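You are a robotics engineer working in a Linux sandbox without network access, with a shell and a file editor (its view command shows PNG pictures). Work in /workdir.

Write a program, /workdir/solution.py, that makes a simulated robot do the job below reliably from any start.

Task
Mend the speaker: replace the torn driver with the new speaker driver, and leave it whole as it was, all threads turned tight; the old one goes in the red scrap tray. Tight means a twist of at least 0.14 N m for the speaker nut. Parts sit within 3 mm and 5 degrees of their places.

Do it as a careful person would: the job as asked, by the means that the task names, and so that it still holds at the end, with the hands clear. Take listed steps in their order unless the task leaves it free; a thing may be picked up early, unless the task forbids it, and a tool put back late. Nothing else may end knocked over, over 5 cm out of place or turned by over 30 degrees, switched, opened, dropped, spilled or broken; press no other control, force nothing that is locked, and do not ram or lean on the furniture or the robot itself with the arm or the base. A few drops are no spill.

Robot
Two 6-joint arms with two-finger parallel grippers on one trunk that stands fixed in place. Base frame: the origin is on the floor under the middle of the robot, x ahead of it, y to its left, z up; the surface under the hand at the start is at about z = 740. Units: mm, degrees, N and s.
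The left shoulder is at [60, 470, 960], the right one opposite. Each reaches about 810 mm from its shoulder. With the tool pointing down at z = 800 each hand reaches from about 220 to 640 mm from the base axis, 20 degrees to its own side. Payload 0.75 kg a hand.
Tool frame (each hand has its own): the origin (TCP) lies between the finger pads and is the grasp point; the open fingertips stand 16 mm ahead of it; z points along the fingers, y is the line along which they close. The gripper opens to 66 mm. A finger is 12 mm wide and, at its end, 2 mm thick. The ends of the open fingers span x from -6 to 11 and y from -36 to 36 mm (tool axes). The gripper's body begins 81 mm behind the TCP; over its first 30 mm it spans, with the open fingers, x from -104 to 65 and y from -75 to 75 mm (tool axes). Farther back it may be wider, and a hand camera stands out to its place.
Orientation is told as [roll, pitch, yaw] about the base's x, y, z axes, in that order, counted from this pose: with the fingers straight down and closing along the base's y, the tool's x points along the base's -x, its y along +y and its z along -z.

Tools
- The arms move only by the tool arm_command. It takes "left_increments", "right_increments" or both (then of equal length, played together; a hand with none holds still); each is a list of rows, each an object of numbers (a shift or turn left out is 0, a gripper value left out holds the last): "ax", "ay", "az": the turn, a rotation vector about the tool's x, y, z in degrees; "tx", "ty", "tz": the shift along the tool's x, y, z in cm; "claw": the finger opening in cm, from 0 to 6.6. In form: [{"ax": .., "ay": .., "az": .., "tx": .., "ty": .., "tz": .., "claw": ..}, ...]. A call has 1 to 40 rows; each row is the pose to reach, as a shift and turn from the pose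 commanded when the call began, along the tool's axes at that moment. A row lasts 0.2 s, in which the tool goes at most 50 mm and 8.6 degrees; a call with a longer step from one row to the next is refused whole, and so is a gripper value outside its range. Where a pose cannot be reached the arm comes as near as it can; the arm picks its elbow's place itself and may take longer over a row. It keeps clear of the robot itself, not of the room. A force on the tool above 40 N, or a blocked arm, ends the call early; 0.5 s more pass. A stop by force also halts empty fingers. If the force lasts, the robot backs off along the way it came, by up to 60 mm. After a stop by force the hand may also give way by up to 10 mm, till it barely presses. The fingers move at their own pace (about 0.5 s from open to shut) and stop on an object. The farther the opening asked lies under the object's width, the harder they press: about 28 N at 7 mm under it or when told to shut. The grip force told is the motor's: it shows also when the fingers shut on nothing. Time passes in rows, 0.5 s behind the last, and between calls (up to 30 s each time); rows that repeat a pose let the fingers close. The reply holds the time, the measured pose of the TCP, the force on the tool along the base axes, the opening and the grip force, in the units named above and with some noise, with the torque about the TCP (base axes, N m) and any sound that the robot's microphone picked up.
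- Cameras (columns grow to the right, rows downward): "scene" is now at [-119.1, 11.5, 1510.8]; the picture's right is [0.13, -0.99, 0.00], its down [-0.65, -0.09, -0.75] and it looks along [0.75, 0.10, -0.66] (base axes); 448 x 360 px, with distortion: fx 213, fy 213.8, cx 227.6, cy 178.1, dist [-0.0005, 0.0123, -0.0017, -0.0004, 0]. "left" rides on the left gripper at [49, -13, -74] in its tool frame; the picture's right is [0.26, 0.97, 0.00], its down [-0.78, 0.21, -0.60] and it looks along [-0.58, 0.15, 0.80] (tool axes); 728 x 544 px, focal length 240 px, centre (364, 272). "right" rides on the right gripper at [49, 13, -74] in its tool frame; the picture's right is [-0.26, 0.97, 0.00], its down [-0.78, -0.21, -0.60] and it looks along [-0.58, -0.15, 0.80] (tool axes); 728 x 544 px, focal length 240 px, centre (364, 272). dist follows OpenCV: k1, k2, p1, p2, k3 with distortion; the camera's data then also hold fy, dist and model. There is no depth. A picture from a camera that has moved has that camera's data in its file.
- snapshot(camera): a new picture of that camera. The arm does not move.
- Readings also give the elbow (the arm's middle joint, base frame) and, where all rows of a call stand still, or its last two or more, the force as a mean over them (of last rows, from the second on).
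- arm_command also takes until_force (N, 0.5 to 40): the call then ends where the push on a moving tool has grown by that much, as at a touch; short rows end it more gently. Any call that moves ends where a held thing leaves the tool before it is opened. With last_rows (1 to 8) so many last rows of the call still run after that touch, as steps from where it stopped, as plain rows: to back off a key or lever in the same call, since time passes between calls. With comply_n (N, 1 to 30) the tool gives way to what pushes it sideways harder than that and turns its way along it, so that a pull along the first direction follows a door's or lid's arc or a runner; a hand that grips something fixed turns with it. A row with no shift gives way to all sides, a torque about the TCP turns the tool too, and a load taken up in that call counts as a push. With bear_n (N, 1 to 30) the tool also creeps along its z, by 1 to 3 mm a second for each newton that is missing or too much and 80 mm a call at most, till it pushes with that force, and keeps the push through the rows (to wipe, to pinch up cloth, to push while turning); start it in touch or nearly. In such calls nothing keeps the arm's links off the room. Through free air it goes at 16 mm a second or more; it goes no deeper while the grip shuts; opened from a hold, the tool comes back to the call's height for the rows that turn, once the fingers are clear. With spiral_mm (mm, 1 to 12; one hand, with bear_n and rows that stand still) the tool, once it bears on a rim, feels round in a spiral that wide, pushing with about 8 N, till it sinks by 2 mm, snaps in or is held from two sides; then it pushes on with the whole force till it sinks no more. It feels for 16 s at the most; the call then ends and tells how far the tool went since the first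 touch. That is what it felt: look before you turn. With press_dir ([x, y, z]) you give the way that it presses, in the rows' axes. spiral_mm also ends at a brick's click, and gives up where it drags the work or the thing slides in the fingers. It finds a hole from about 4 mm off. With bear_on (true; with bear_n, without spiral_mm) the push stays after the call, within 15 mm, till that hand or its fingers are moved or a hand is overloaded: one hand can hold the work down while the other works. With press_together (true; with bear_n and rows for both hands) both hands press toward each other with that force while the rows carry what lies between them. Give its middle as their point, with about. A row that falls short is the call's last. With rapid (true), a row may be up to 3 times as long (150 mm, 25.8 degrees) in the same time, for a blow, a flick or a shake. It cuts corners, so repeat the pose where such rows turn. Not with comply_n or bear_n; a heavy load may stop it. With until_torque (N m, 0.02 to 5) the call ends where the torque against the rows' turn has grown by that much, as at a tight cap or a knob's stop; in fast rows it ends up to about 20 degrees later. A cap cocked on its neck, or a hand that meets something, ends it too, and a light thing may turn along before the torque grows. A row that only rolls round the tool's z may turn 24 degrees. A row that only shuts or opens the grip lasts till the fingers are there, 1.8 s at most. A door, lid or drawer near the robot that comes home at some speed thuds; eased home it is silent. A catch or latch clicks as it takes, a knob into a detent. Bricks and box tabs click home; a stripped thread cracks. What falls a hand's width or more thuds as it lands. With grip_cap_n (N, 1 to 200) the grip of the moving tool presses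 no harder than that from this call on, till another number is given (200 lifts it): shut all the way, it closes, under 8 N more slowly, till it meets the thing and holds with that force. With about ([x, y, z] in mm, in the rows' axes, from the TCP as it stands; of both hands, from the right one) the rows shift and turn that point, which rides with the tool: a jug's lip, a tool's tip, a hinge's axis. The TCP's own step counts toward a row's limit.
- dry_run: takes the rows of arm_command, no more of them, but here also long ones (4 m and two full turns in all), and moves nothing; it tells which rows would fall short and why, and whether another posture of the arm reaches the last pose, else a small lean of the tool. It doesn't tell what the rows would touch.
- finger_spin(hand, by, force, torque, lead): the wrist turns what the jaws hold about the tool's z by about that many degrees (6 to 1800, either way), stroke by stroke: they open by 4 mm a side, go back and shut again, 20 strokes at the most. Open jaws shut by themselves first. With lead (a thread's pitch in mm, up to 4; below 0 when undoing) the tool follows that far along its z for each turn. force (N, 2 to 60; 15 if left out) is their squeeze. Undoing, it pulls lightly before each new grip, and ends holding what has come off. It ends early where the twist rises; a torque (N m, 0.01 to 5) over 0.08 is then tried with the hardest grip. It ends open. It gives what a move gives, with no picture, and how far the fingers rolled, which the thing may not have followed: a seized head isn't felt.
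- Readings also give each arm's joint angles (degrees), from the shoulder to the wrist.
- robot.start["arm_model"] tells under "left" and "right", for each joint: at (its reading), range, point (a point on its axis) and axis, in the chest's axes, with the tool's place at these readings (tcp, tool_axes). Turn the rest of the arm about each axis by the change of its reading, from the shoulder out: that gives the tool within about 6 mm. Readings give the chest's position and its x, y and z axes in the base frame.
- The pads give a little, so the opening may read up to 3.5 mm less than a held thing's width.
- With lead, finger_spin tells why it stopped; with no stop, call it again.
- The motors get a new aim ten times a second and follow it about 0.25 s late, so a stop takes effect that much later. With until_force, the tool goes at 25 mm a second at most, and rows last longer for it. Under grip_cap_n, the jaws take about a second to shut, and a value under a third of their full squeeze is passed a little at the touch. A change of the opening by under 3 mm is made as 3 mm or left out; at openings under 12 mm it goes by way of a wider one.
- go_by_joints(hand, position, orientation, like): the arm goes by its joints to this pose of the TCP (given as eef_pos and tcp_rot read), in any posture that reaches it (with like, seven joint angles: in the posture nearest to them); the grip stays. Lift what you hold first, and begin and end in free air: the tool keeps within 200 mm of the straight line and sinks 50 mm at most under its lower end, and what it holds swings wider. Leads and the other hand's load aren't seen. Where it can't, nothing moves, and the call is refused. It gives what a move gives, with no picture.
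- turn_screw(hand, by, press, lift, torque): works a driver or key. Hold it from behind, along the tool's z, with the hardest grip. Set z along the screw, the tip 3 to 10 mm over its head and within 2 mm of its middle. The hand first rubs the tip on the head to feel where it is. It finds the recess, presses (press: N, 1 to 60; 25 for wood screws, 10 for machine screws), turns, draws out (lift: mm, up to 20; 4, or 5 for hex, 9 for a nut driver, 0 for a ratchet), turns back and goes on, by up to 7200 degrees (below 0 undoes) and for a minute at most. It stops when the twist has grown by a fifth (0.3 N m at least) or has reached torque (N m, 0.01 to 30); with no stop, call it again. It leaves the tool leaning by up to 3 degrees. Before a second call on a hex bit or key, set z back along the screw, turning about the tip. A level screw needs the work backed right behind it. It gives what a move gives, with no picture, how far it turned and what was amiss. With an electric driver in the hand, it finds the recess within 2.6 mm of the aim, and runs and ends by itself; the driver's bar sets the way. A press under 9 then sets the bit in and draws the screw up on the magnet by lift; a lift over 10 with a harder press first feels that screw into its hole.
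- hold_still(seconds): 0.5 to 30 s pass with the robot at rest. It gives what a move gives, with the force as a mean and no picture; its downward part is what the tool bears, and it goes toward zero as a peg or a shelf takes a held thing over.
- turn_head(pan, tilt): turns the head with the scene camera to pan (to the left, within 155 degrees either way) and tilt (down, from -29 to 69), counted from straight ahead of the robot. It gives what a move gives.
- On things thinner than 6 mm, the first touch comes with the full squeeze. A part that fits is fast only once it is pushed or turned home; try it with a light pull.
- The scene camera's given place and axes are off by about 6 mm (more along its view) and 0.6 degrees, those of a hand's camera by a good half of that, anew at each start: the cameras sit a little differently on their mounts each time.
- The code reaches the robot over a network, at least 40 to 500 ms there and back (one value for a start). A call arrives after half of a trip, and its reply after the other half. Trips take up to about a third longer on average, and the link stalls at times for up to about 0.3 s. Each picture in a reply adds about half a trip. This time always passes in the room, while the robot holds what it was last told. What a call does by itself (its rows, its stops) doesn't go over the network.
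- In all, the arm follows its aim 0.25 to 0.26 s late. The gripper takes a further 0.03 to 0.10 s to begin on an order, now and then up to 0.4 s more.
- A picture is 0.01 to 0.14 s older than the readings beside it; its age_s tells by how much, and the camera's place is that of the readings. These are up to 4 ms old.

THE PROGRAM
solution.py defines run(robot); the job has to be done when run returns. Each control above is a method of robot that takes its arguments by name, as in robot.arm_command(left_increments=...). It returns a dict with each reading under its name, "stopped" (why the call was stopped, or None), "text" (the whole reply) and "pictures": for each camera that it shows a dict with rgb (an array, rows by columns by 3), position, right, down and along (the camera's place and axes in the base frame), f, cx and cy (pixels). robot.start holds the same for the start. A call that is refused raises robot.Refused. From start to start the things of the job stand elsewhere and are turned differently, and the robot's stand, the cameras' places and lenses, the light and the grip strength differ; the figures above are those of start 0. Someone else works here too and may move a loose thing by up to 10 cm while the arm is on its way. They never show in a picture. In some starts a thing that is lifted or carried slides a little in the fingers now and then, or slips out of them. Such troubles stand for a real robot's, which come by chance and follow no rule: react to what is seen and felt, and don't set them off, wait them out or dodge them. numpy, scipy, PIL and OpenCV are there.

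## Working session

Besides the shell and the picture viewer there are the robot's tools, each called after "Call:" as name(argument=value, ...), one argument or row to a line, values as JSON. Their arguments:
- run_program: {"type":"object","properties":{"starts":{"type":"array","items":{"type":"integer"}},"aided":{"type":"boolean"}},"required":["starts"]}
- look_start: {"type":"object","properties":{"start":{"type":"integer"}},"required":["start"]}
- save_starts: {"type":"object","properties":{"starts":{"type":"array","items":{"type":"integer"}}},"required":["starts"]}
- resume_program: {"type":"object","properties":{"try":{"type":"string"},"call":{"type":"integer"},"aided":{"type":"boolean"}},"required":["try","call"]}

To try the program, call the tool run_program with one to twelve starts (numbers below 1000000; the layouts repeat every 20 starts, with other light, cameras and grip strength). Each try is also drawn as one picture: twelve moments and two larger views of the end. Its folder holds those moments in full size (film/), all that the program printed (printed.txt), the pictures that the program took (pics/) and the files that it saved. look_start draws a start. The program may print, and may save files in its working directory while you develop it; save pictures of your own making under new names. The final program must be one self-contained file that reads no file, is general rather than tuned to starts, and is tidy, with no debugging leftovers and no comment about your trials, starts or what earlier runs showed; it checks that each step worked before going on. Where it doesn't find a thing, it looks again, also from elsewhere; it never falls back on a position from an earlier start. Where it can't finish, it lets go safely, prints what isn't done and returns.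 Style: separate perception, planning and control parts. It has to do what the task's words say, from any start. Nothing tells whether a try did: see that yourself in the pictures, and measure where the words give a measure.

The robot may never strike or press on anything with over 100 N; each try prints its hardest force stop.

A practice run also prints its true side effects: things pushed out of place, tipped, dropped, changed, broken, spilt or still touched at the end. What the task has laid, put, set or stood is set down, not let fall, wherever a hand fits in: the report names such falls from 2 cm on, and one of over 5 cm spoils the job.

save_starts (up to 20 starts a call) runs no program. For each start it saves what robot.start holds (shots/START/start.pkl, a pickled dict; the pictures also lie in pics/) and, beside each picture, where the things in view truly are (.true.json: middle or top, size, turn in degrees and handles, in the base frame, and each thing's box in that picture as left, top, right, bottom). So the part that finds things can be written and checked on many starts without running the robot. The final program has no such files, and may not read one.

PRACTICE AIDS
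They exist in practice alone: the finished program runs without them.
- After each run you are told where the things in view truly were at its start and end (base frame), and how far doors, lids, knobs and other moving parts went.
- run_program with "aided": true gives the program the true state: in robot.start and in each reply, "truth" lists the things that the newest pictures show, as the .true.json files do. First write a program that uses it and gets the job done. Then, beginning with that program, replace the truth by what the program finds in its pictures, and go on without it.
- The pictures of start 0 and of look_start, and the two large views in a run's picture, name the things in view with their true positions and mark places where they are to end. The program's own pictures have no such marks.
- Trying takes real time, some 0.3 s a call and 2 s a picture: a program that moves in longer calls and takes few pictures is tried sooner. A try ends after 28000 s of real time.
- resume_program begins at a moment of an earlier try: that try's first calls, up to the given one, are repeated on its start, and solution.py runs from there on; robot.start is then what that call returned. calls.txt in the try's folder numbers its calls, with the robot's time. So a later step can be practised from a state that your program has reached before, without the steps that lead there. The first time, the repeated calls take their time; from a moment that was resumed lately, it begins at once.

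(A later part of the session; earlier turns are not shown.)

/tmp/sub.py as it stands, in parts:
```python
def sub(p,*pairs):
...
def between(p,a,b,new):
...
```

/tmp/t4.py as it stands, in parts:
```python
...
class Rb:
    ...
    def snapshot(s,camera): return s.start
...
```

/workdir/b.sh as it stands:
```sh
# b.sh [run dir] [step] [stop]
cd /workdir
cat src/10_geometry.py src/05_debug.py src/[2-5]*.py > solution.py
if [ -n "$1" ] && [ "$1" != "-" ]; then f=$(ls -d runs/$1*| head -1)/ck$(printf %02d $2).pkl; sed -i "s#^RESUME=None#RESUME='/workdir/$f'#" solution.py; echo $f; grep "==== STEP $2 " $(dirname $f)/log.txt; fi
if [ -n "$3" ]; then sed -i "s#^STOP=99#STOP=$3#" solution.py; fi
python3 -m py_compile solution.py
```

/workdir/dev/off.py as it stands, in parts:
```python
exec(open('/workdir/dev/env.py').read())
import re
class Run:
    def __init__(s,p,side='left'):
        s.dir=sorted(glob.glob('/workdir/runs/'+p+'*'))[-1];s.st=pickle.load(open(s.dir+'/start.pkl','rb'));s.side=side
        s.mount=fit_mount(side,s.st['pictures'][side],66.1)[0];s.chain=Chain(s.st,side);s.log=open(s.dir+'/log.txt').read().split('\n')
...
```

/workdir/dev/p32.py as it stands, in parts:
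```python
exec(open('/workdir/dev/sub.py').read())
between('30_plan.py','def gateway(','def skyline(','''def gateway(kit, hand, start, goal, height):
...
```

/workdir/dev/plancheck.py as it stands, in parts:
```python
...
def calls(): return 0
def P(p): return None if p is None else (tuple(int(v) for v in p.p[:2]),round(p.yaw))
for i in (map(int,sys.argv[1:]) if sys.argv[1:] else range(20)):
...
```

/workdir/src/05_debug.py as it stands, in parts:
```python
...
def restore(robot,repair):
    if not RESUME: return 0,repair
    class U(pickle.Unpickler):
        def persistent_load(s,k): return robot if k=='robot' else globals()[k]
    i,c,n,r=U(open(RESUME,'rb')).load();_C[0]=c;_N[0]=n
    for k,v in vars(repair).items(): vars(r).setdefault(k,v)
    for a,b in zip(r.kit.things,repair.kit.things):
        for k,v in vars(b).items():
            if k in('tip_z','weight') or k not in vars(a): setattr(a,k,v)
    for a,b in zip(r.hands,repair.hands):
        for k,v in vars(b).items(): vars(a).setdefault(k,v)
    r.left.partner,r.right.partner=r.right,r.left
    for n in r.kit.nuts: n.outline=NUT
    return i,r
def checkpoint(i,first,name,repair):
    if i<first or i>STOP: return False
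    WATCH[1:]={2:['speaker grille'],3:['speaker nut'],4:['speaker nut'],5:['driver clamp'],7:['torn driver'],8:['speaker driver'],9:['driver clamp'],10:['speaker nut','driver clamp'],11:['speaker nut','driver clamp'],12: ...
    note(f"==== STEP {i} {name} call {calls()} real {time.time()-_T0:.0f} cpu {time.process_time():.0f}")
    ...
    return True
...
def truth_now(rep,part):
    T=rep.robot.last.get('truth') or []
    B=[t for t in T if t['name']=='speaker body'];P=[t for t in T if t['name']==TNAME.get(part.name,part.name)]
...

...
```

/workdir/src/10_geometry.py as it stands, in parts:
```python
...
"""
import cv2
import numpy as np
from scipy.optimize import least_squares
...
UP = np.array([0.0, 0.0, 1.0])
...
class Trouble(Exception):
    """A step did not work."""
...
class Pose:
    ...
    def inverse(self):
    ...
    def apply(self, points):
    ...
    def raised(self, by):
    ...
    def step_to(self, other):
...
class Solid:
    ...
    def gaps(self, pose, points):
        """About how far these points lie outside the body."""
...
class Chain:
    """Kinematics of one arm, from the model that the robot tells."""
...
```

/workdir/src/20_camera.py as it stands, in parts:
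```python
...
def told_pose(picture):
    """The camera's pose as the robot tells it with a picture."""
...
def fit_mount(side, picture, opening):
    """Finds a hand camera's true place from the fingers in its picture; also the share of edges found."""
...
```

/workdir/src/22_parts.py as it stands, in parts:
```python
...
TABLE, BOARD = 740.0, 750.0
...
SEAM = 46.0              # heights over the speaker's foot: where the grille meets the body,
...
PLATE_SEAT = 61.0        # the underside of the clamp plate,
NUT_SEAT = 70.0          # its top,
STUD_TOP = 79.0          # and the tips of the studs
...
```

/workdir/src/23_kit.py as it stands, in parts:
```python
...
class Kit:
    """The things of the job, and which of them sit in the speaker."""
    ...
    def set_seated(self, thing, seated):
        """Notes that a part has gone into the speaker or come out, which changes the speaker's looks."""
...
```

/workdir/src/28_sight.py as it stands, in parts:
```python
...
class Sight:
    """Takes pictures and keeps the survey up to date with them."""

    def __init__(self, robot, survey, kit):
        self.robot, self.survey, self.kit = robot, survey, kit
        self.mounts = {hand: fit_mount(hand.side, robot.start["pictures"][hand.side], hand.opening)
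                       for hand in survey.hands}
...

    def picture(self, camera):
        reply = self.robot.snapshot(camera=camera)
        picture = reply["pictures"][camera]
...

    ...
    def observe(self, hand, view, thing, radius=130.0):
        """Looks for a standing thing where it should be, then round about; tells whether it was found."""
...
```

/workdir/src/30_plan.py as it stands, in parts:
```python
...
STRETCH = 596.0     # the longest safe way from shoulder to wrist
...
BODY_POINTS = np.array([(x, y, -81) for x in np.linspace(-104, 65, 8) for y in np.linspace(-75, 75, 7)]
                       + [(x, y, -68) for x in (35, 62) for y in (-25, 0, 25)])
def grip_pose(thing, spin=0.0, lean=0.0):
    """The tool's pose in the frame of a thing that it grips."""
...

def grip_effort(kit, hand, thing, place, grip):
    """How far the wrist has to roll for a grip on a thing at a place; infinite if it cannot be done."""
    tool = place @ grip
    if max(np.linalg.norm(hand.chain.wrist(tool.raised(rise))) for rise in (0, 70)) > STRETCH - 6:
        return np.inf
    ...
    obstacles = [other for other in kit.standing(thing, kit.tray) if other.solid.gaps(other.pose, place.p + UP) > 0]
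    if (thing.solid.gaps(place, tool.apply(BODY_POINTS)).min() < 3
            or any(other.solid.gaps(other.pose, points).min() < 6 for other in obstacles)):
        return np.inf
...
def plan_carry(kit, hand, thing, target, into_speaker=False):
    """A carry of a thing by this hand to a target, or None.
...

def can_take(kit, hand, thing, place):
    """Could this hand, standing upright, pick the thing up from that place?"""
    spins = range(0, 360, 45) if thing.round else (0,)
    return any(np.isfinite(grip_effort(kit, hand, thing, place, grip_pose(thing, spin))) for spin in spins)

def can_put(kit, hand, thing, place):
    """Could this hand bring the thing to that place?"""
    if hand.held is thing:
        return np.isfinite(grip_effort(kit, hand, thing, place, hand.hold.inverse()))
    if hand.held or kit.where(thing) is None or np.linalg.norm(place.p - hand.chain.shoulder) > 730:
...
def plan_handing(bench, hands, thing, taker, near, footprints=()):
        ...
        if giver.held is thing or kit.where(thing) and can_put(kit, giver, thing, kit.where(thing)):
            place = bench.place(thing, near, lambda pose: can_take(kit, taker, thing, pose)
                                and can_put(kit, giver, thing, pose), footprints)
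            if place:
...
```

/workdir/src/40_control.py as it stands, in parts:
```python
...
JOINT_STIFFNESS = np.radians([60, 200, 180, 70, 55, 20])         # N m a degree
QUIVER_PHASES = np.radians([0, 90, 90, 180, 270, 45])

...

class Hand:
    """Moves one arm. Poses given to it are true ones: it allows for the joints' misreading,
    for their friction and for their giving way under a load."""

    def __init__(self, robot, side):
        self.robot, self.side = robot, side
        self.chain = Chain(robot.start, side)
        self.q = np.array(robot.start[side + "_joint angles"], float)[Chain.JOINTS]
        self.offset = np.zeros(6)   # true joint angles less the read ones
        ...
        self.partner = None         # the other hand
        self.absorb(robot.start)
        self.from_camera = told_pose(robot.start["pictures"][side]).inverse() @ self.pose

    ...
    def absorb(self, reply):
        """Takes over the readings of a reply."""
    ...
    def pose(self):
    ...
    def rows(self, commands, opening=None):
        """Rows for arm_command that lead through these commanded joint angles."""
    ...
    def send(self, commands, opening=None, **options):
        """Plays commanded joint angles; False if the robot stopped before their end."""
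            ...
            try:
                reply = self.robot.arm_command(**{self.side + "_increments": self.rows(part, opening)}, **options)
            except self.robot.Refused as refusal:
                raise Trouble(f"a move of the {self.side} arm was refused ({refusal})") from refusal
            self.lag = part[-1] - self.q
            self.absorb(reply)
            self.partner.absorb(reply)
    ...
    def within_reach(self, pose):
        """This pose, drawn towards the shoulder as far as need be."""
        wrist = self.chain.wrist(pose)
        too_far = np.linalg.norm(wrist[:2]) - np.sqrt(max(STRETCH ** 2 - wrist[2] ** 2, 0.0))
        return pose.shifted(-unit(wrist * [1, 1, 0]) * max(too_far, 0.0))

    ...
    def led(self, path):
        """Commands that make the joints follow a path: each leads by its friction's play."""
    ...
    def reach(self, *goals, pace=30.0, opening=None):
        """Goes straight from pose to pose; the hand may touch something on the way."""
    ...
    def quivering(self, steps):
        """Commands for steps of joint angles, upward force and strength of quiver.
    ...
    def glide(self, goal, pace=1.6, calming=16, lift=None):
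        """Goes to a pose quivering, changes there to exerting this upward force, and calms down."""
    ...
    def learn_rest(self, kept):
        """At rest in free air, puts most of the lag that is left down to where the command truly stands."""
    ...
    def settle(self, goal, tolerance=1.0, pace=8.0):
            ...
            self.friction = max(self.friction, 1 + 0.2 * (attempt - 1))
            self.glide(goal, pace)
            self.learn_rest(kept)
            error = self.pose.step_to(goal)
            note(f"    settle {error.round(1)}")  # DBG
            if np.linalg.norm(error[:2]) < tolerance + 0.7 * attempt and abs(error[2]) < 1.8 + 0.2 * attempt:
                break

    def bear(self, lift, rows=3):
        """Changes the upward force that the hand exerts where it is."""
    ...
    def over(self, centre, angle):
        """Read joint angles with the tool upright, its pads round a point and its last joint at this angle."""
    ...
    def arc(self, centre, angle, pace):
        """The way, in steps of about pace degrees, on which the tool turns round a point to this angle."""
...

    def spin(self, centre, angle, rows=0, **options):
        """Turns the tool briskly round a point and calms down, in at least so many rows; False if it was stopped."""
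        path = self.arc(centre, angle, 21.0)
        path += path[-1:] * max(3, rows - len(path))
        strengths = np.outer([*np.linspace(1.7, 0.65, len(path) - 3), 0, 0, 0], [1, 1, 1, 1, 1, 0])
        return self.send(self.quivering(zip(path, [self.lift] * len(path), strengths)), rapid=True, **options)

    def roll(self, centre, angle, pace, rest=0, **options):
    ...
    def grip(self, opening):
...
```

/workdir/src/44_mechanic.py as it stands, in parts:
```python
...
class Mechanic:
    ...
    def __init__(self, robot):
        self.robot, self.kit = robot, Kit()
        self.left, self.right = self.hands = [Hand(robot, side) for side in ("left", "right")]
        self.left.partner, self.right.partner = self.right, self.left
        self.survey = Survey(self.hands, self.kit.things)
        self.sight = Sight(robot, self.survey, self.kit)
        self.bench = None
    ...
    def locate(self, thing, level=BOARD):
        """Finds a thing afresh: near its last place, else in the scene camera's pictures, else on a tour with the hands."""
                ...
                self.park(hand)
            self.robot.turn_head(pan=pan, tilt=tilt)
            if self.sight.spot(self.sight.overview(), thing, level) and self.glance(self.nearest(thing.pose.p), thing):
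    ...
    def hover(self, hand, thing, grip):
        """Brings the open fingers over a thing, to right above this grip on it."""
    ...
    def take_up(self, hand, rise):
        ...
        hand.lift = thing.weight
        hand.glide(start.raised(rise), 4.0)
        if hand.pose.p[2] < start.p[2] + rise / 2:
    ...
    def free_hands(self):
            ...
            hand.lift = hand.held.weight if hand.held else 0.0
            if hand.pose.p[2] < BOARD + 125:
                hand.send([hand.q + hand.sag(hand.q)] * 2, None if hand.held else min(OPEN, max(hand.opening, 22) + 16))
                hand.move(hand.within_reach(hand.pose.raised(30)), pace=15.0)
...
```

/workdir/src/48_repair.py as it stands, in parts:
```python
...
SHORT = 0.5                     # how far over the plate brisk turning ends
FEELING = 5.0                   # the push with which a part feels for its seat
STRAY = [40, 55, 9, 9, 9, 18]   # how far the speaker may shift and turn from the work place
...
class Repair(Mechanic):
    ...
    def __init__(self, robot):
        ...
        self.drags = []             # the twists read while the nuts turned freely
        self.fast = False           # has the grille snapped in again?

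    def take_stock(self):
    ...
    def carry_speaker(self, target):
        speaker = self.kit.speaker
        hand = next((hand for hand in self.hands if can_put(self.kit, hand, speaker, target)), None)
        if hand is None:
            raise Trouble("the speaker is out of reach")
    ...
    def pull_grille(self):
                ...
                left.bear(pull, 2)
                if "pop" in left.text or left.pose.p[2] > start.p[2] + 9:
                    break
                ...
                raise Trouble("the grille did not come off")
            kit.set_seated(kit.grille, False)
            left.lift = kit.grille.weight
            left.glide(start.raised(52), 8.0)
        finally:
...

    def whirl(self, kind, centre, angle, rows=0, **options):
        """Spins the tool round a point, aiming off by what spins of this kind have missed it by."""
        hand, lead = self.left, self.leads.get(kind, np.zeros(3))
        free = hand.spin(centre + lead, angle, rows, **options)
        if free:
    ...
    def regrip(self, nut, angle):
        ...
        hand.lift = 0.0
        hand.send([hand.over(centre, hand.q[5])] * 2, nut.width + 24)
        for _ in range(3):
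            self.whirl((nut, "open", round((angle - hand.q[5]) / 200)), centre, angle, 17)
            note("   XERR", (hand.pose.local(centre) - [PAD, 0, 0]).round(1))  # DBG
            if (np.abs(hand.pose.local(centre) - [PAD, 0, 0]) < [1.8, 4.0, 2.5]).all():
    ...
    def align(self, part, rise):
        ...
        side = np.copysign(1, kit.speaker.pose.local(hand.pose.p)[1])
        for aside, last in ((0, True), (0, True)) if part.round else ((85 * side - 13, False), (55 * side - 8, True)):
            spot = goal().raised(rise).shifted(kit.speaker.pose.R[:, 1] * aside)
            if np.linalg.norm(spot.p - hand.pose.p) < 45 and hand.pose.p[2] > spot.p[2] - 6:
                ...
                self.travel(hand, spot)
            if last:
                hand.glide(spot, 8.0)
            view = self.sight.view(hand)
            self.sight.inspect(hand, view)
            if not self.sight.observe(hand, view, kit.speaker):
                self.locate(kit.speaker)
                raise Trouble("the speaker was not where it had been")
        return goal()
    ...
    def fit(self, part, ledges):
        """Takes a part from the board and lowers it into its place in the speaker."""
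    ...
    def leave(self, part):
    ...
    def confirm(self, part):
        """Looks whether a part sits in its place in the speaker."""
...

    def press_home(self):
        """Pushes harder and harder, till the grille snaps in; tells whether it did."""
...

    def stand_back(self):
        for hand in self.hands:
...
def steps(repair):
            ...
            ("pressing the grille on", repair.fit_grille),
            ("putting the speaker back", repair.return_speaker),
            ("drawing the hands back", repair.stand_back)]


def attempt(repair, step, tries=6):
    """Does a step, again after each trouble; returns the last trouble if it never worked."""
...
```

```bash
cd /workdir; cat src/24_fit.py; sed -n 60,114p src/20_camera.py
```

```text
# =============================================================================
# Perception: finding a part in a picture
# =============================================================================

BOARD_COLOUR = np.array([120.0, 155.0, 134.0])


def ramp(values, low, high):
    return np.clip((values - low) / (high - low), 0, 1)


def board_colour(rgb):
    """The green board's colour in this picture, or None if too little of it shows."""
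    pixels = rgb[::4, ::4].reshape(-1, 3) + 1.0
    u, v = np.log(pixels[:, 1] / pixels[:, 0]), np.log(pixels[:, 2] / pixels[:, 1])
    green = pixels[(u - v > 0.2) & (u > 0.08) & (u < 0.7) & (v < 0.08) & (pixels[:, 1] > 45)]
    if len(green) < 120:
        return None
    return np.median(green / green[:, 1:2], axis=0) * np.percentile(green[:, 1], 65)


def colour_layers(rgb, board):
    """How much each pixel looks like each of the parts' materials."""
    level = np.log(rgb * (BOARD_COLOUR / board).astype(np.float32) + 4)
    u, v = level[..., 1] - level[..., 0], level[..., 2] - level[..., 1]
    lit = ramp(level.max(axis=2), 2.9, 3.4)
    solid = ramp(np.hypot(u - 0.25, v + 0.14), 0.08, 0.24)
    return np.dstack([
        solid,
        solid * ramp(-level[..., 1], -5.1, -4.85),
        ramp(u, 0.3, 0.6) * ramp(v, -0.17, -0.05) * lit,
        1.6 * level.mean(axis=2),
        ramp(-v, 0.3, 0.8) * ramp(u, -0.7, -0.5) * lit,
        ramp(-u, 0.1, 0.4) * ramp(-v, 0.1, 0.35) * lit,
        ramp(-u, 0.4, 0.8) * ramp(v, -0.45, -0.25) * lit]).astype(np.float32)


class View:
    """One picture, with the camera's pose and the solids that ride with the camera, posed in its frame."""

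    def __init__(self, picture, camera, board, screens=()):
        self.lens, self.camera, self.screens = Lens(picture), camera, list(screens)
        rgb = picture["rgb"]
        if "dist" in picture:
            given = np.array([[picture["f"], 0, picture["cx"]], [0, picture["fy"], picture["cy"]], [0, 0, 1]])
            wanted = np.array([[picture["f"], 0, picture["cx"]], [0, picture["f"], picture["cy"]], [0, 0, 1]])
            rgb = cv2.undistort(rgb, given, np.array(picture["dist"], float), None, wanted)
        self.rgb = cv2.GaussianBlur(rgb.astype(np.float32), (0, 0), 0.8)
        self.light = cv2.GaussianBlur(rgb.astype(np.float32) ** 2.2, (0, 0), 0.8)
        self.layers = colour_layers(self.rgb, board)

    def project(self, points):
        return self.lens.project(self.camera, points)

    def shows(self, points, screens=()):
        """Which of these points lie in the picture with nothing before them."""
        seen = self.lens.inside(self.project(points)) & (self.camera.local(points)[:, 2] > 15)
        for solid, pose in [(solid, self.camera @ pose) for solid, pose in self.screens] + list(screens):
            seen &= ~solid.hides(pose, self.camera.p, points)
        return seen

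    def layer_at(self, points, layer):
        """A colour layer's values at these points; NaN outside the picture."""
        pixels = self.project(points)
        index = np.clip(np.rint(pixels).astype(int), 0, self.lens.size - 1)
        return np.where(self.lens.inside(pixels, 0), self.layers[index[..., 1], index[..., 0], layer], np.nan)

    def clear(self, points):
        """A quick test for many points: does the sight to the table there pass the fingers?"""
        if not hasattr(self, "open_sight"):
            grid = np.dstack(np.meshgrid(*(np.arange(4, n + 8, 8) for n in self.lens.size)))
            far = 130 * self.lens.rays(Pose(), grid.reshape(-1, 2))
            hidden = [solid.hides(pose, np.zeros(3), far) for solid, pose in self.screens]
            self.open_sight = ~np.any(hidden + [np.zeros(len(far), bool)], axis=0).reshape(grid.shape[:2])
        index = np.clip(self.project(points).astype(int), 0, self.lens.size - 1) // 8
        return self.open_sight[index[..., 1], index[..., 0]]


class Match:
    """An outline laid on a picture: its pose, how many edge points showed and which share of them fit.

    What the edges alone say about a step s from that pose: they cost s.weight.s - 2 pull.s.
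    """

    def __init__(self, pose, count=0, share=0.0, weight=None, pull=None):
        self.pose, self.count, self.share, self.weight, self.pull = pose, count, share, weight, pull

    @property
    def merit(self):
        return self.share * self.count / (self.count + 6)


def rough_scores(view, outline, pose, steps, reach):
    """How well the outline suits the colours when the pose is moved by each of the steps."""
    axes = Rotation.from_rotvec(steps[:, 3:], degrees=True).as_matrix() @ pose.R
    origins = pose.p + steps[:, :3]
    high, low = (np.einsum("kij,nj->kni", axes, points, optimize=True) + origins[:, None] for points in (
        outline.points + outline.high * np.minimum(outline.depth, reach)[:, None],
        outline.points + outline.low * reach))
    contrast = np.clip(view.layer_at(high, outline.layer) - view.layer_at(low, outline.layer), -1, 1)
    seen = outline.faces(np.einsum("kji,kj->ki", axes, view.camera.p - origins))
    seen &= np.isfinite(contrast) & view.clear(low)
    return np.where(seen, contrast, 0).sum(axis=1) / (seen.sum(axis=1) + 0.12 * len(outline))


def rough_poses(view, outline, pose, spread, keep=3):
    """The likeliest few poses within a covariance, by drawing many and breeding the best."""
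    rng = np.random.default_rng(0)
    outline = outline[::max(1, len(outline) // 90)]
    values, vectors = np.linalg.eigh(spread)
    root = vectors * np.sqrt(np.maximum(values, 0))
    size = np.abs(outline.points).max()
    effect = np.linalg.norm(root * np.repeat([1, np.radians(size)], 3)[:, None], axis=0) + 1e-9
    pixel = np.linalg.norm(pose.p - view.camera.p) / view.lens.f
    reach = float(np.clip(effect.max(), 2.0, max(min(outline.depth.max(), 12.0), 2 * pixel)))
    draws = rng.normal(size=(int(np.clip(300 * effect.max() / reach, 300, 6000)), 6)) * 1.4
    draws[0] = 0
    while True:
        scores = rough_scores(view, outline, pose, draws @ root.T, reach) - 0.004 * (draws ** 2).sum(axis=1)
        best = []
        for draw in draws[np.argsort(-scores)[:200]]:
            if all(np.abs((draw - other) * effect).max() > reach for other in best):
                best.append(draw)
        if reach <= max(2.0, 1.5 * pixel):
            return [pose.moved(root @ draw) for draw in best[:keep]]
        parents = np.repeat(best[:12], 70, axis=0)
        draws = np.vstack([best[:12], parents + rng.normal(size=parents.shape) * np.minimum(0.6 * reach / effect, 0.7)])
        reach *= 0.65


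def edge_shifts(view, outline, pose, reach, screens):
    """Looks across each visible edge point: the points, their normals in the picture,
    how far off the edge lies along these and whether there is one."""
    outline = outline[outline.faces(pose.local(view.camera.p))]
    outline = outline[view.shows(pose.apply(outline.points), screens)]
    if len(outline) == 0:
        return np.zeros((0, 3)), np.zeros((0, 2)), np.zeros(0), np.zeros(0, bool)
    pixels, along, inward, outward = (view.project(pose.apply(outline.points + 0.1 * way))
                                      for way in (0, outline.tangents, outline.high, outline.low))
    along = unit(along - pixels)
    normals = along[:, ::-1] * [-1, 1]
    normals *= np.sign(((outward - inward) * normals).sum(axis=1))[:, None]

    def across(image, places):
        spots = pixels[:, None] + places[..., None] * normals[:, None]
        return sum(sample(image, spots + k * along[:, None]) for k in (-1, 0, 1)) / 3

    places = np.arange(-reach - 2, reach + 2.01, 0.5)
    layers = np.concatenate([across(view.layers[..., k:k + 4].copy(), places) for k in (0, 4)], axis=2)
    profiles = layers[np.arange(len(outline)), :, outline.layer]
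    falls = np.minimum(profiles[:, :-6] - profiles[:, 6:], 1.2) * (1 - 0.3 * (places[3:-3] / reach) ** 2)
    shifts, strength = peaks(falls, places[3:-3])
    near = np.arange(-2.5, 2.6, 0.5)
    colours = across(view.light, shifts[:, None] + near)
    extra, _ = peaks(np.linalg.norm(colours[:, 4:] - colours[:, :-4], axis=2), near[2:-2])
    return pose.apply(outline.points), normals, shifts + extra, strength > 0.16


def refine(view, outline, pose, prior, spread, screens):
    """Draws a pose onto the edges in the picture."""
    stiffness = np.linalg.inv(spread + 1e-4 * np.eye(6))
    for reach in (7, 5, 3, 2.5, 2.5):
        points, normals, shifts, found = edge_shifts(view, outline, pose, reach, screens)
        if found.sum() < 6:
            return Match(pose)
        pixels = view.project(points)
        ways = list(np.eye(3)) + [np.radians(np.cross(axis, points - pose.p)) for axis in np.eye(3)]
        slopes = np.array([((view.project(points + 0.01 * way) - pixels) * normals).sum(axis=1) for way in ways]).T * 100
        trust = found * min(1.0, 40 / found.sum()) / 0.4 ** 2
        step = np.zeros(6)
        for scale in np.array([3.0, 1.5, 1.0, 1.0]) * reach / 5:
            weights = trust / (1 + ((slopes @ step - shifts) / scale) ** 2)
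            weight, pull = slopes.T @ (slopes * weights[:, None]), slopes.T @ (weights * shifts)
            step = np.linalg.solve(weight + stiffness, pull - stiffness @ prior.step_to(pose))
        pose = pose.moved(step)
    fitting = found & (np.abs(slopes @ step - shifts) < 1.0)
    return Match(pose, len(points), float(fitting.mean()), weight, pull - weight @ step)


def find(view, outline, pose, spread, screens=()):
    """The best match of an outline near a pose. The spread is a covariance of steps, or six
    standard deviations; screens are the solids, with their poses, that may hide some of it."""
    spread = np.diag(np.square(spread)) if np.ndim(spread) == 1 else spread
    matches = [refine(view, outline, start, pose, spread, screens)
               for start in [pose] + rough_poses(view, outline, pose, spread)]
    return max(matches, key=lambda match: match.merit)


def sweep(view, thing, centre, radius, screens, keep=5):
    """The likeliest few places for a thing that stands level with centre, within radius of it."""
    outline = thing.outline[::max(1, len(thing.outline) // 50)]
    reach = min(0.45 * thing.half[1], 13.0)
    line = np.arange(-radius, radius + 1, 1.2 * reach)
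    shifts = np.array([(x, y, 0.0) for x in line for y in line if np.hypot(x, y) <= radius])
    shifts = shifts[view.shows(centre.p + shifts + UP * thing.height, screens)]
    yaws = [0.0] if thing.round else np.arange(-90.0, 90.0, 10.0)
    steps = np.array([np.r_[shift, 0, 0, yaw] for yaw in yaws for shift in shifts]).reshape(-1, 6)
    scores = np.concatenate([rough_scores(view, outline, centre, steps[k:k + 3000], reach)
                             for k in range(0, len(steps), 3000)] or [[]])
    best = []
    for step in steps[np.argsort(-scores)[:400]]:
        if all(np.linalg.norm(step[:2] - other[:2]) > 1.5 * thing.half[1] for other in best):
            best.append(step)
    return [centre.moved(step) for step in best[:keep]]
    def inside(self, pixels, margin=4):
        return ((pixels > margin) & (pixels < self.size - 1 - margin)).all(axis=-1)


def told_pose(picture):
    """The camera's pose as the robot tells it with a picture."""
    u, _, v = np.linalg.svd(np.c_[picture["right"], picture["down"], picture["along"]])
    return Pose(picture["position"], u @ v)


def nominal_mount(side):
    """A hand camera's place in the tool's frame, as designed."""
    sign = -1 if side == "left" else 1
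    along = unit([-0.577, -0.153 * sign, 0.8025])
    down = unit(np.cross(along, [-0.256 * sign, 0.9666, 0]))
    return Pose([48.7, 12.9 * sign, -73.8], np.c_[np.cross(down, along), down, along])


def finger_samples(opening):
    """Points on both fingers' edges, the edges' directions and points in the material."""
    rows = [np.r_[np.add(a, share * np.subtract(b, a)), unit(np.subtract(b, a)), solid]
            for a, b, solid, count in FINGER_EDGES for share in np.linspace(0, 1, count)]
    rows = np.array(rows).reshape(-1, 3, 3) + np.array([[0, 1, 0], [0, 0, 0], [0, 1, 0]]) * opening / 2
    return np.vstack([rows, rows * MIRROR]).transpose(1, 0, 2)


def finger_solids(opening):
    return [Solid((np.array(part) + [0, opening / 2, 0]) * flip, 1.0)
            for part in FINGER_PARTS for flip in (1, MIRROR)]


def fit_mount(side, picture, opening):
    """Finds a hand camera's true place from the fingers in its picture; also the share of edges found."""
    lens, nominal = Lens(picture), nominal_mount(side)
    image = cv2.GaussianBlur(picture["rgb"].max(axis=2).astype(np.float32), (0, 0), 0.7)
    points, directions, solid = finger_samples(opening)
    spread = np.array([5, 5, 5, 0.5, 0.5, 0.5])
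    change = np.zeros(6)
    for reach in (40, 25, 14, 8, 4):
        mount = nominal.moved(change)
        pixels = lens.project(mount, points)
        normals = unit(lens.project(mount, points + 0.01 * directions) - pixels)[:, ::-1] * [-1, 1]
        normals *= np.sign(((pixels - lens.project(mount, solid)) * normals).sum(axis=1))[:, None]
        places = np.arange(-reach - 2, reach + 2.01, 0.5)
        profiles = sample(image, pixels[:, None] + places[:, None] * normals[:, None])
        shifts, steps = peaks((profiles[:, 4:] - profiles[:, :-4]) * (profiles[:, :-4] < 110), places[2:-2])
        found = (steps > 14) & lens.inside(pixels)
        targets = pixels + shifts[:, None] * normals

        def misses(x):
            gaps = ((lens.project(nominal.moved(x), points) - targets) * normals).sum(axis=1)
            return np.r_[gaps[found], 0.5 * x / spread]

        change = least_squares(misses, change, loss="cauchy", f_scale=max(reach / 4, 0.5)).x
    return nominal.moved(change), float((np.abs(misses(change)[:-6]) < 1.0).sum() / len(points))
```

View /workdir/pics/a.png

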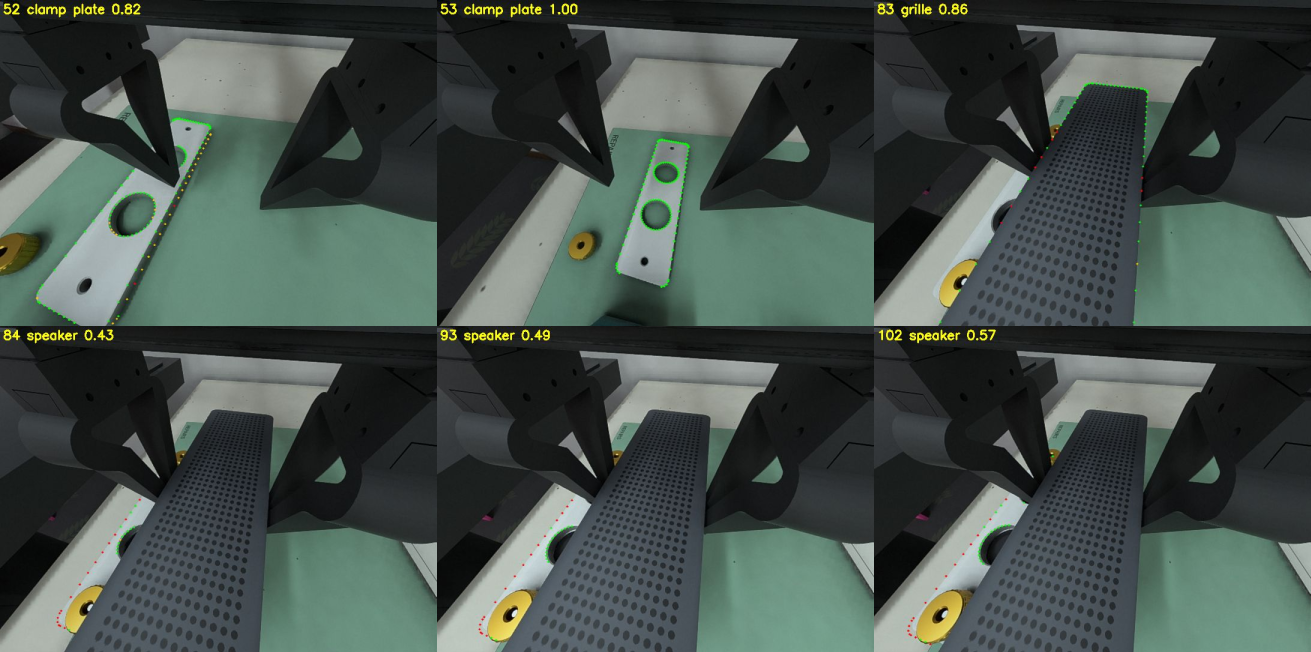

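```bash
cd /workdir; rm -rf src_bak3; cp -r src src_bak3; cat dev/sub.py; cat > /tmp/p1.py <<'E'
exec(open('/workdir/dev/sub.py').read())
G,S,P,C,M,R,D=('src/10_geometry.py','src/28_sight.py','src/30_plan.py','src/40_control.py','src/44_mechanic.py','src/48_repair.py','src/05_debug.py')
sub(G,'import cv2\n','import re\n\nimport cv2\n')
sub(C,'''class Hand:
    """Moves one arm.''','''class Link:
    """The robot's controls; notes from the sounds in their replies whether the grille is latched."""

    def __init__(self, robot):
        self.robot, self.start, self.latched = robot, robot.start, True

    def call(self, control, **arguments):
        try:
            reply = getattr(self.robot, control)(**arguments)
        except self.robot.Refused as refusal:
            raise Trouble(f"a call was refused ({refusal})") from refusal
        for sound in re.findall(r"\\b(snap|pop)\\b", reply["text"]):
            self.latched = sound == "snap"
        return reply


class Hand:
    """Moves one arm.''',
'''    def __init__(self, robot, side):
        self.robot, self.side = robot, side
        self.chain = Chain(robot.start, side)
        self.q = np.array(robot.start[side''','''    def __init__(self, link, side):
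        self.link, self.side = link, side
        self.chain = Chain(link.start, side)
        self.q = np.array(link.start[side''',
'''        self.absorb(robot.start)
        self.from_camera = told_pose(robot.start[''','''        self.absorb(link.start)
        self.from_camera = told_pose(link.start[''',
'''            try:
                reply = self.robot.arm_command(**{self.side + "_increments": self.rows(part, opening)}, **options)
            except self.robot.Refused as refusal:
                raise Trouble(f"a move of the {self.side} arm was refused ({refusal})") from refusal
''','''            reply = self.link.call("arm_command", **{self.side + "_increments": self.rows(part, opening)}, **options)
''',
'''        """This pose, drawn towards the shoulder as far as need be."""
        wrist = self.chain.wrist(pose)
        too_far = np.linalg.norm(wrist[:2]) - np.sqrt(max(STRETCH ** 2 - wrist[2] ** 2, 0.0))
''','''        """This pose, drawn towards the shoulder as far as the arm's length and strength need it."""
        wrist = self.chain.wrist(pose)
        too_far = np.linalg.norm(wrist[:2]) - np.sqrt(max(STRETCH ** 2 - wrist[2] ** 2, 0.0))
        if self.held:
            too_far = max(too_far, np.linalg.norm((pose.p - self.chain.shoulder)[:2]) - MOMENT / self.held.weight)
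''',
'''            self.glide(goal, pace)
            self.learn_rest(kept)
            error = self.pose.step_to(goal)
''','''            self.glide(goal, pace)
            error = self.pose.step_to(goal)
            if error[2] < -9:
                raise Trouble(f"the {self.side} hand has come down on something")
            self.learn_rest(kept)
''',
'''    def spin(self, centre, angle, rows=0, **options):
        """Turns the tool briskly round a point and calms down, in at least so many rows; False if it was stopped."""
        path = self.arc(centre, angle, 21.0)
        path += path[-1:] * max(3, rows - len(path))
        strengths = np.outer([*np.linspace(1.7, 0.65, len(path) - 3), 0, 0, 0], [1, 1, 1, 1, 1, 0])
        return self.send(self.quivering(zip(path, [self.lift] * len(path), strengths)), rapid=True, **options)
''','''    def spin(self, centre, angle, hop=None, **options):
        """Turns the tool briskly round a point and calms down; False if it was stopped.

        With a hop, the tool turns that much higher up and comes down only then.
        """
        path = self.arc(centre + UP * (hop or 0), angle, 21.0)
        calming = len(path)
        if hop is not None:
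            path += [self.over(centre + UP * hop * max(share, 0), angle) for share in np.linspace(0.75, -2, 12)]
            calming = 12
        strengths = [*[1.7] * (len(path) - calming), *np.linspace(1.7, 0.65, calming), 0, 0, 0]
        steps = zip(path + path[-1:] * 3, [self.lift] * len(strengths), np.outer(strengths, [1, 1, 1, 1, 1, 0]))
        return self.send(self.quivering(steps), rapid=True, **options)
''',
'''QUIVER_PHASES =''','''MOMENT = 4300.0                                                  # the most that an arm lifts, in N mm about its shoulder
QUIVER_PHASES =''')
sub(S,'''    def __init__(self, robot, survey, kit):
        self.robot, self.survey, self.kit = robot, survey, kit
        self.mounts = {hand: fit_mount(hand.side, robot.start''','''    def __init__(self, link, survey, kit):
        self.link, self.survey, self.kit = link, survey, kit
        self.mounts = {hand: fit_mount(hand.side, link.start''',
'self.robot.snapshot(camera=camera)','self.link.call("snapshot", camera=camera)')
sub(M,'''        self.robot, self.kit = robot, Kit()
        self.left, self.right = self.hands = [Hand(robot, side)''','''        self.link, self.kit = Link(robot), Kit()
        self.left, self.right = self.hands = [Hand(self.link, side)''',
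'Sight(robot, self.survey','Sight(self.link, self.survey',
'self.robot.turn_head(pan=pan, tilt=tilt)','self.link.call("turn_head", pan=pan, tilt=tilt)',
'hand.glide(start.raised(rise), 4.0)','hand.glide(hand.within_reach(start.raised(rise)), 4.0)',
'''            if hand.pose.p[2] < BOARD + 125:
''','''            clear = 105 if hand.held is None else 20 if hand.held is self.kit.speaker else STUD_TOP + 8
            if hand.pose.p[2] - hand.hang < BOARD + clear:
''')
sub(P,'''def grip_effort(kit, hand, thing, place, grip):
    """How far the wrist has to roll for a grip on a thing at a place; infinite if it cannot be done."""
    tool = place @ grip
    if max(np.linalg.norm(hand.chain.wrist(tool.raised(rise))) for rise in (0, 70)) > STRETCH - 6:''','''def grip_effort(kit, hand, thing, place, grip, margin=6.0):
    """How far the wrist has to roll for a grip on a thing at a place; infinite if it cannot be done with a margin."""
    tool = place @ grip
    if max(np.linalg.norm(hand.chain.wrist(tool.raised(rise))) for rise in (0, 70)) > STRETCH - margin:''',
'''    if (thing.solid.gaps(place, tool.apply(BODY_POINTS)).min() < 3
''','''    if (hand.held is not thing and thing.solid.gaps(place, tool.apply(BODY_POINTS)).min() < 3
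''',
'def can_take(kit, hand, thing, place):','def can_take(kit, hand, thing, place, margin=6.0):',
'grip_pose(thing, spin))) for spin in spins)','grip_pose(thing, spin), margin)) for spin in spins)',
'grip_effort(kit, hand, thing, place, hand.hold.inverse()))','grip_effort(kit, hand, thing, place, hand.hold.inverse(), 0.0))',
'can_take(kit, taker, thing, pose)\n','can_take(kit, taker, thing, pose, 13.0)\n')
sub(R,'''        self.fast = False           # has the grille snapped in again?
''','',
'''        hand = next((hand for hand in self.hands if can_put(self.kit, hand, speaker, target)), None)
''','''        able = (hand for hand in self.hands if hand.held is speaker
                or hand.partner.held is not speaker and can_put(self.kit, hand, speaker, target))
        hand = next(able, None)
''',
'''if "pop" in left.text or left''','''if not self.link.latched or left''',
'''            kit.set_seated(kit.grille, False)
            left.lift''','''            kit.set_seated(kit.grille, False)
            self.link.latched = False
            left.lift''',
'''    def whirl(self, kind, centre, angle, rows=0, **options):''','''    def whirl(self, kind, centre, angle, **options):''',
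'hand.spin(centre + lead, angle, rows, **options)','hand.spin(centre + lead, angle, **options)',
'''        hand.send([hand.over(centre, hand.q[5])] * 2, nut.width + 24)
        for _ in range(3):
            self.whirl((nut, "open", round((angle - hand.q[5]) / 200)), centre, angle, 17)
''','''        rising = hand.led([hand.over(centre + UP * HOP * share, hand.q[5]) for share in (0.5, 1.0)])
        hand.send([hand.over(centre, hand.q[5])] * 2 + rising, nut.width + 22)
        for hop in (HOP, 0.0, 0.0):
            self.whirl((nut, "open", round((angle - hand.q[5]) / 200)), centre, angle, hop=hop)
''',
'''FEELING = 5.0 ''','''HOP = 8.0                       # how far the open fingers rise off the plate before they turn back
FEELING = 5.0 ''',
'''        for aside, last in ((0, True), (0, True)) if part.round else ((85 * side - 13, False), (55 * side - 8, True)):
            spot''','''        asides = (0, 0) if part.round else (72, 47) if side > 0 else (-102, -80 if part is kit.grille else -63)
        for second, aside in enumerate(asides):
            spot''',
'''            if last:
                hand.glide(spot, 8.0)''','''            if second or part.round:
                hand.glide(spot, 8.0)''',
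'''            if not self.sight.observe(hand, view, kit.speaker):
                self.locate(kit.speaker)
                raise Trouble("the speaker was not where''','''            if not self.sight.observe(hand, view, kit.speaker) and not second:
                self.locate(kit.speaker)
                raise Trouble("the speaker was not where''',
'def attempt(repair, step, tries=6):','def attempt(repair, step, tries=8):',
'''            ("putting the speaker back", repair.return_speaker),
''','''            ("putting the speaker back", repair.return_speaker),
            ("making sure that the grille is latched", repair.latch_grille),
''')
between(R,'    def press_home(self):','    def stand_back(self):','''    def press_home(self, hand):
        """Pushes harder and harder, till the grille snaps in."""
        start = hand.pose
        for push in np.arange(6.0, 36.0, 2.0):
            if self.link.latched or hand.force[2] > 34.5 or hand.pose.p[2] < start.p[2] - 9:
                break
            hand.bear(-push, 2)
        hand.bear(0.0)

    def latch_grille(self):
        """If the grille sits loose on the speaker, presses on it with the fingertips."""
        if self.link.latched:
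            return
        speaker = self.kit.speaker
        carry = next(filter(None, (plan_carry(self.kit, hand, speaker, speaker.pose) for hand in self.hands)), None)
        if carry is None:
            raise Trouble("the speaker is out of reach")
        hand = carry.hand
        self.hover(hand, speaker, carry.grip)
        hand.grip(20.0)
        top = (speaker.pose @ carry.grip).raised(speaker.height - speaker.tip_z)
        hand.glide(top, 2.5, 6, -FEELING)
        self.press_home(hand)
        hand.reach(hand.within_reach(top.raised(25)))
        if not self.link.latched:
            raise Trouble("the grille did not snap in")

    def fit_grille(self):
        grille = self.kit.grille
        if not grille.seated:
            self.fit(grille, (STUD_TOP - SEAM, NUT_SEAT - SEAM, PLATE_SEAT - SEAM))
            self.press_home(self.left)
            self.leave(grille)
        self.confirm(grille)
        self.latch_grille()

''')
sub(D,'''    r.left.partner,r.right.partner=r.right,r.left
''','''    r.left.partner,r.right.partner=r.right,r.left
    if r.link is repair.link: r.link.latched=i<=2 or i>13
    r.left.link=r.right.link=r.sight.link=r.link
''',"rep.robot.last.get","rep.link.robot.last.get",",13:['speaker grille']}",",13:['speaker grille'],14:['speaker grille'],15:['speaker grille']}")
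E
python3 /tmp/p1.py; sed -i 's/^def P(p)/Link=lambda r:r\ndef P(p)/' dev/plancheck.py; sh b.sh -; python3 dev/plancheck.py | cut -c1-230; grep -n "self.robot\|\.fast" src/*.py
```

```text
def sub(p,*pairs):
    p='/workdir/src/'+p; s=open(p).read()
    for a,b in zip(pairs[::2],pairs[1::2]):
        assert a in s,(p,a); s=s.replace(a,b)
    open(p,'w').write(s)
def between(p,a,b,new):
    p='/workdir/src/'+p; s=open(p).read()
    i=s.index(a); j=s.index(b,i) if b else len(s)
    open(p,'w').write(s[:i]+new+s[j:])
0 w(355,95)|new (446,-21)>(450,40) r25|spk l0|gri >(530,130) |nut >(280,20)X |nut >(300,260) |cla >(410,300) |r15|r33|l0|l0|l0|l0|l0 0.6
1 w(355,95)|spk l0|gri >(460,250)X |nut >(290,-40) |nut >(300,260) |cla >(410,340)X |r15|r33|l0|l0|l0|l0|l0 0.5
2 w(355,95)|new (552,124)>(540,140) l15|spk l0|gri >(460,220) |nut >(460,50) |nut >(310,260) |cla >(370,300) |r15|r33|l0|l0|l0|l0|l0 0.8
3 w(355,95)|new (308,161)>(260,160) l0|spk l0|gri >(470,100) |nut >(250,20) |nut >(270,220) |cla >(410,300) |r15|r33|l0|l0|l0|l0|l0 0.7
4 w(355,95)|new (393,-67)>(260,-70) r0|spk l0|gri >(460,220) |nut >(250,20) |nut >(250,160) |cla >(370,300) |r15|r33|l0|l0|l0|l0|l0 0.8
5 w(355,95)|new (336,98)>(260,100) l0|spk l0|gri >(470,90) |nut >(250,20) |nut >(250,160) |cla >(410,300) |r15|r33|l0|l0|l0|l0|l0 0.6
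6 w(355,95)|new (392,137)>(450,140) l0|spk l0|gri >(450,280) |nut >(250,20) |nut >(250,160) |cla >(360,300) |r15|r33|l0|l0|l0|l0|l0 0.7
7 w(355,95)|spk r20|gri >(520,110) |nut >(280,20)X |nut >(280,160)X |cla >(370,300) |r15|r33|l0|l0|l0|l0|l0 0.6
8 w(355,95)|new (430,22)>(450,40) l0|spk l0|gri >(460,220) |nut >(250,20) |nut >(250,160) |cla >(370,300) |r15|r33|l0|l0|l0|l0|l0 0.4
9 w(355,95)|spk l0|gri >(410,270)X |nut >(250,20) |nut >(250,160) |cla >(410,360)X |r15|r33|l0|l0|l0|l0|l0 0.3
10 w(355,95)|new (394,-73)>(260,-70) r0|spk l0|gri >(450,220) |nut >(250,20) |nut >(250,160) |cla >(310,290)X |r15|r33|l0|l0|l0|l0|l0 0.5
11 w(355,95)|spk l0|gri >(470,90) |nut >(320,-40) |nut >(350,260) |cla >(410,300) |r15|r33|l0|l0|l0|l0|l0 0.4
12 w(355,95)|spk l0|gri >(470,90) |nut >(250,20) |nut >(250,160) |cla >(470,290) |r15|r33|l0|l0|l0|l0|l0 0.4
13 w(355,95)|FAIL new driver|spk l0|gri >(470,90) |nut >(280,20)X |nut >(270,160)X |cla >(410,290)X |r15|r33|new (498,-118)>(320,-50) r0|l0|l0|l0|l0|l0 2.4
14 w(355,95)|spk l0|gri >(460,250) |nut >(250,20) |nut >(250,160) |cla >(370,300) |r15|r33|l0|l0|l0|l0|l0 0.5
15 w(360,95)|new (476,20)>(460,50) l15|spk l0|gri >(540,140) |nut >(350,-40) |nut >(330,260) |cla >(420,300) |r15|r33|l0|l0|l0|l0|l0 0.7
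16 w(355,95)|spk l0|gri >(470,90) |nut >(280,60)X |nut >(280,160)X |cla >(470,290) |r15|r33|l0|l0|l0|l0|l0 0.5
17 w(355,95)|FAIL new driver|spk l0|gri >(470,90) |nut >(310,-40) |nut >(290,230) |cla >(410,300) |r15|r33|new (583,17)>(550,160) l33|l0|l0|l0|l0|l0 0.9
18 w(355,95)|new (459,-58)>(450,40) r25|spk l0|gri >(470,180) |nut >(250,20) |nut >(250,160) |cla >(390,300) |r15|r33|l0|l0|l0|l0|l0 0.8
19 w(355,95)|FAIL new driver|spk l0|gri >(470,90) |nut >(270,20)X |nut >(280,160)X |cla >(410,300) |r15|r33|new (522,-113)>(320,-50) r0|l0|l0|l0|l0|l0 2.4
src/28_sight.py:15:        self.robot, self.survey, self.kit = robot, survey, kit
src/28_sight.py:21:        reply = self.robot.snapshot(camera=camera)
src/40_control.py:23:        self.robot, self.side = robot, side
src/40_control.py:114:                reply = self.robot.arm_command(**{self.side + "_increments": self.rows(part, opening)}, **options)
src/40_control.py:115:            except self.robot.Refused as refusal:
src/44_mechanic.py:17:        self.robot, self.kit = robot, Kit()
src/44_mechanic.py:62:            self.robot.turn_head(pan=pan, tilt=tilt)
src/48_repair.py:24:        self.fast = False           # has the grille snapped in again?
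src/48_repair.py:433:            self.fast = "snap" in hand.text or self.press_home()
src/48_repair.py:436:        if not self.fast:
src/48_repair.py:440:            self.fast = "snap" in hand.text or self.press_home()
src/48_repair.py:442:        if not self.fast:Traceback (most recent call last):
  File "/tmp/p1.py", line 3, in <module>
    sub(G,'import cv2\n','import re\n\nimport cv2\n')
    ~~~^^^^^^^^^^^^^^^^^^^^^^^^^^^^^^^^^^^^^^^^^^^^^^
  File "<string>", line 2, in sub
FileNotFoundError: [Errno 2] No such file or directory: '/workdir/src/src/10_geometry.py'
```

```bash
cd /workdir; sed -i "s#'src/#'#g" /tmp/p1.py; python3 /tmp/p1.py;  sh b.sh -; python3 dev/plancheck.py | cut -c1-230; grep -n "self.robot\|\.fast" src/*.py
```

```text
0 w(355,95)|new (446,-21)>(450,50) r25|spk l0|gri >(530,140) |nut >(280,20)X |nut >(300,260) |cla >(410,300) |r15|r33|l0|l0|l0|l0|l0 0.8
1 w(355,95)|spk l0|gri >(460,250)X |nut >(290,-40) |nut >(300,260) |cla >(410,340)X |r15|r33|l0|l0|l0|l0|l0 0.5
2 w(355,95)|new (552,124)>(530,140) l15|spk l0|gri >(450,220) |nut >(460,60) |nut >(310,260) |cla >(370,340) |r15|r33|l0|l0|l0|l0|l0 0.7
3 w(355,95)|new (308,161)>(260,160) l0|spk l0|gri >(470,100) |nut >(250,20) |nut >(270,220) |cla >(410,300) |r15|r33|l0|l0|l0|l0|l0 0.4
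4 w(355,95)|new (393,-67)>(260,-70) r0|spk l0|gri >(460,220) |nut >(250,20) |nut >(250,160) |cla >(370,300) |r15|r33|l0|l0|l0|l0|l0 0.5
5 w(355,95)|new (336,98)>(260,100) l0|spk l0|gri >(470,90) |nut >(250,20) |nut >(250,160) |cla >(410,300) |r15|r33|l0|l0|l0|l0|l0 0.4
6 w(355,95)|new (392,137)>(450,140) l0|spk l0|gri >(450,280) |nut >(250,20) |nut >(250,160) |cla >(360,300) |r15|r33|l0|l0|l0|l0|l0 0.4
7 w(355,95)|spk r20|gri >(520,120) |nut >(280,20)X |nut >(280,160)X |cla >(370,300) |r15|r33|l0|l0|l0|l0|l0 0.4
8 w(355,95)|new (430,22)>(450,50) l0|spk l0|gri >(460,220) |nut >(250,20) |nut >(250,160) |cla >(370,300) |r15|r33|l0|l0|l0|l0|l0 0.5
9 w(355,95)|spk l0|gri >(410,270)X |nut >(250,20) |nut >(250,160) |cla >(410,360)X |r15|r33|l0|l0|l0|l0|l0 0.4
10 w(355,95)|new (394,-73)>(260,-70) r0|spk l0|gri >(450,220) |nut >(250,20) |nut >(250,160) |cla >(310,290)X |r15|r33|l0|l0|l0|l0|l0 0.5
11 w(355,95)|spk l0|gri >(470,90) |nut >(320,-40) |nut >(350,260) |cla >(410,300) |r15|r33|l0|l0|l0|l0|l0 0.4
12 w(355,95)|spk l0|gri >(470,90) |nut >(250,20) |nut >(250,160) |cla >(470,290) |r15|r33|l0|l0|l0|l0|l0 0.4
13 w(355,95)|FAIL new driver|spk l0|gri >(470,90) |nut >(280,20)X |nut >(270,160)X |cla >(410,290)X |r15|r33|new (498,-118)>(310,-50) r0|l0|l0|l0|l0|l0 1.6
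14 w(355,95)|spk l0|gri >(460,250) |nut >(250,20) |nut >(250,160) |cla >(370,300) |r15|r33|l0|l0|l0|l0|l0 0.3
15 w(360,95)|new (476,20)>(460,60) l15|spk l0|gri >(540,150) |nut >(460,120) |nut >(330,260) |cla >(420,300) |r15|r33|l0|l0|l0|l0|l0 0.6
16 w(355,95)|spk l0|gri >(470,90) |nut >(280,60)X |nut >(280,160)X |cla >(470,290) |r15|r33|l0|l0|l0|l0|l0 0.3
17 w(355,95)|FAIL new driver|spk l0|gri >(470,90) |nut >(310,-40) |nut >(290,230) |cla >(410,300) |r15|r33|new (583,17)>(490,230) l33|l0|l0|l0|l0|l0 0.7
18 w(355,95)|new (459,-58)>(450,50) r25|spk l0|gri >(470,190) |nut >(250,20) |nut >(250,160) |cla >(390,310) |r15|r33|l0|l0|l0|l0|l0 0.6
19 w(355,95)|FAIL new driver|spk l0|gri >(470,90) |nut >(270,20)X |nut >(280,160)X |cla >(410,300) |r15|r33|new (522,-113)>(310,-50) r0|l0|l0|l0|l0|l0 2.6
src/40_control.py:23:        self.robot, self.start, self.latched = robot, robot.start, True
src/40_control.py:27:            reply = getattr(self.robot, control)(**arguments)
src/40_control.py:28:        except self.robot.Refused as refusal:
```

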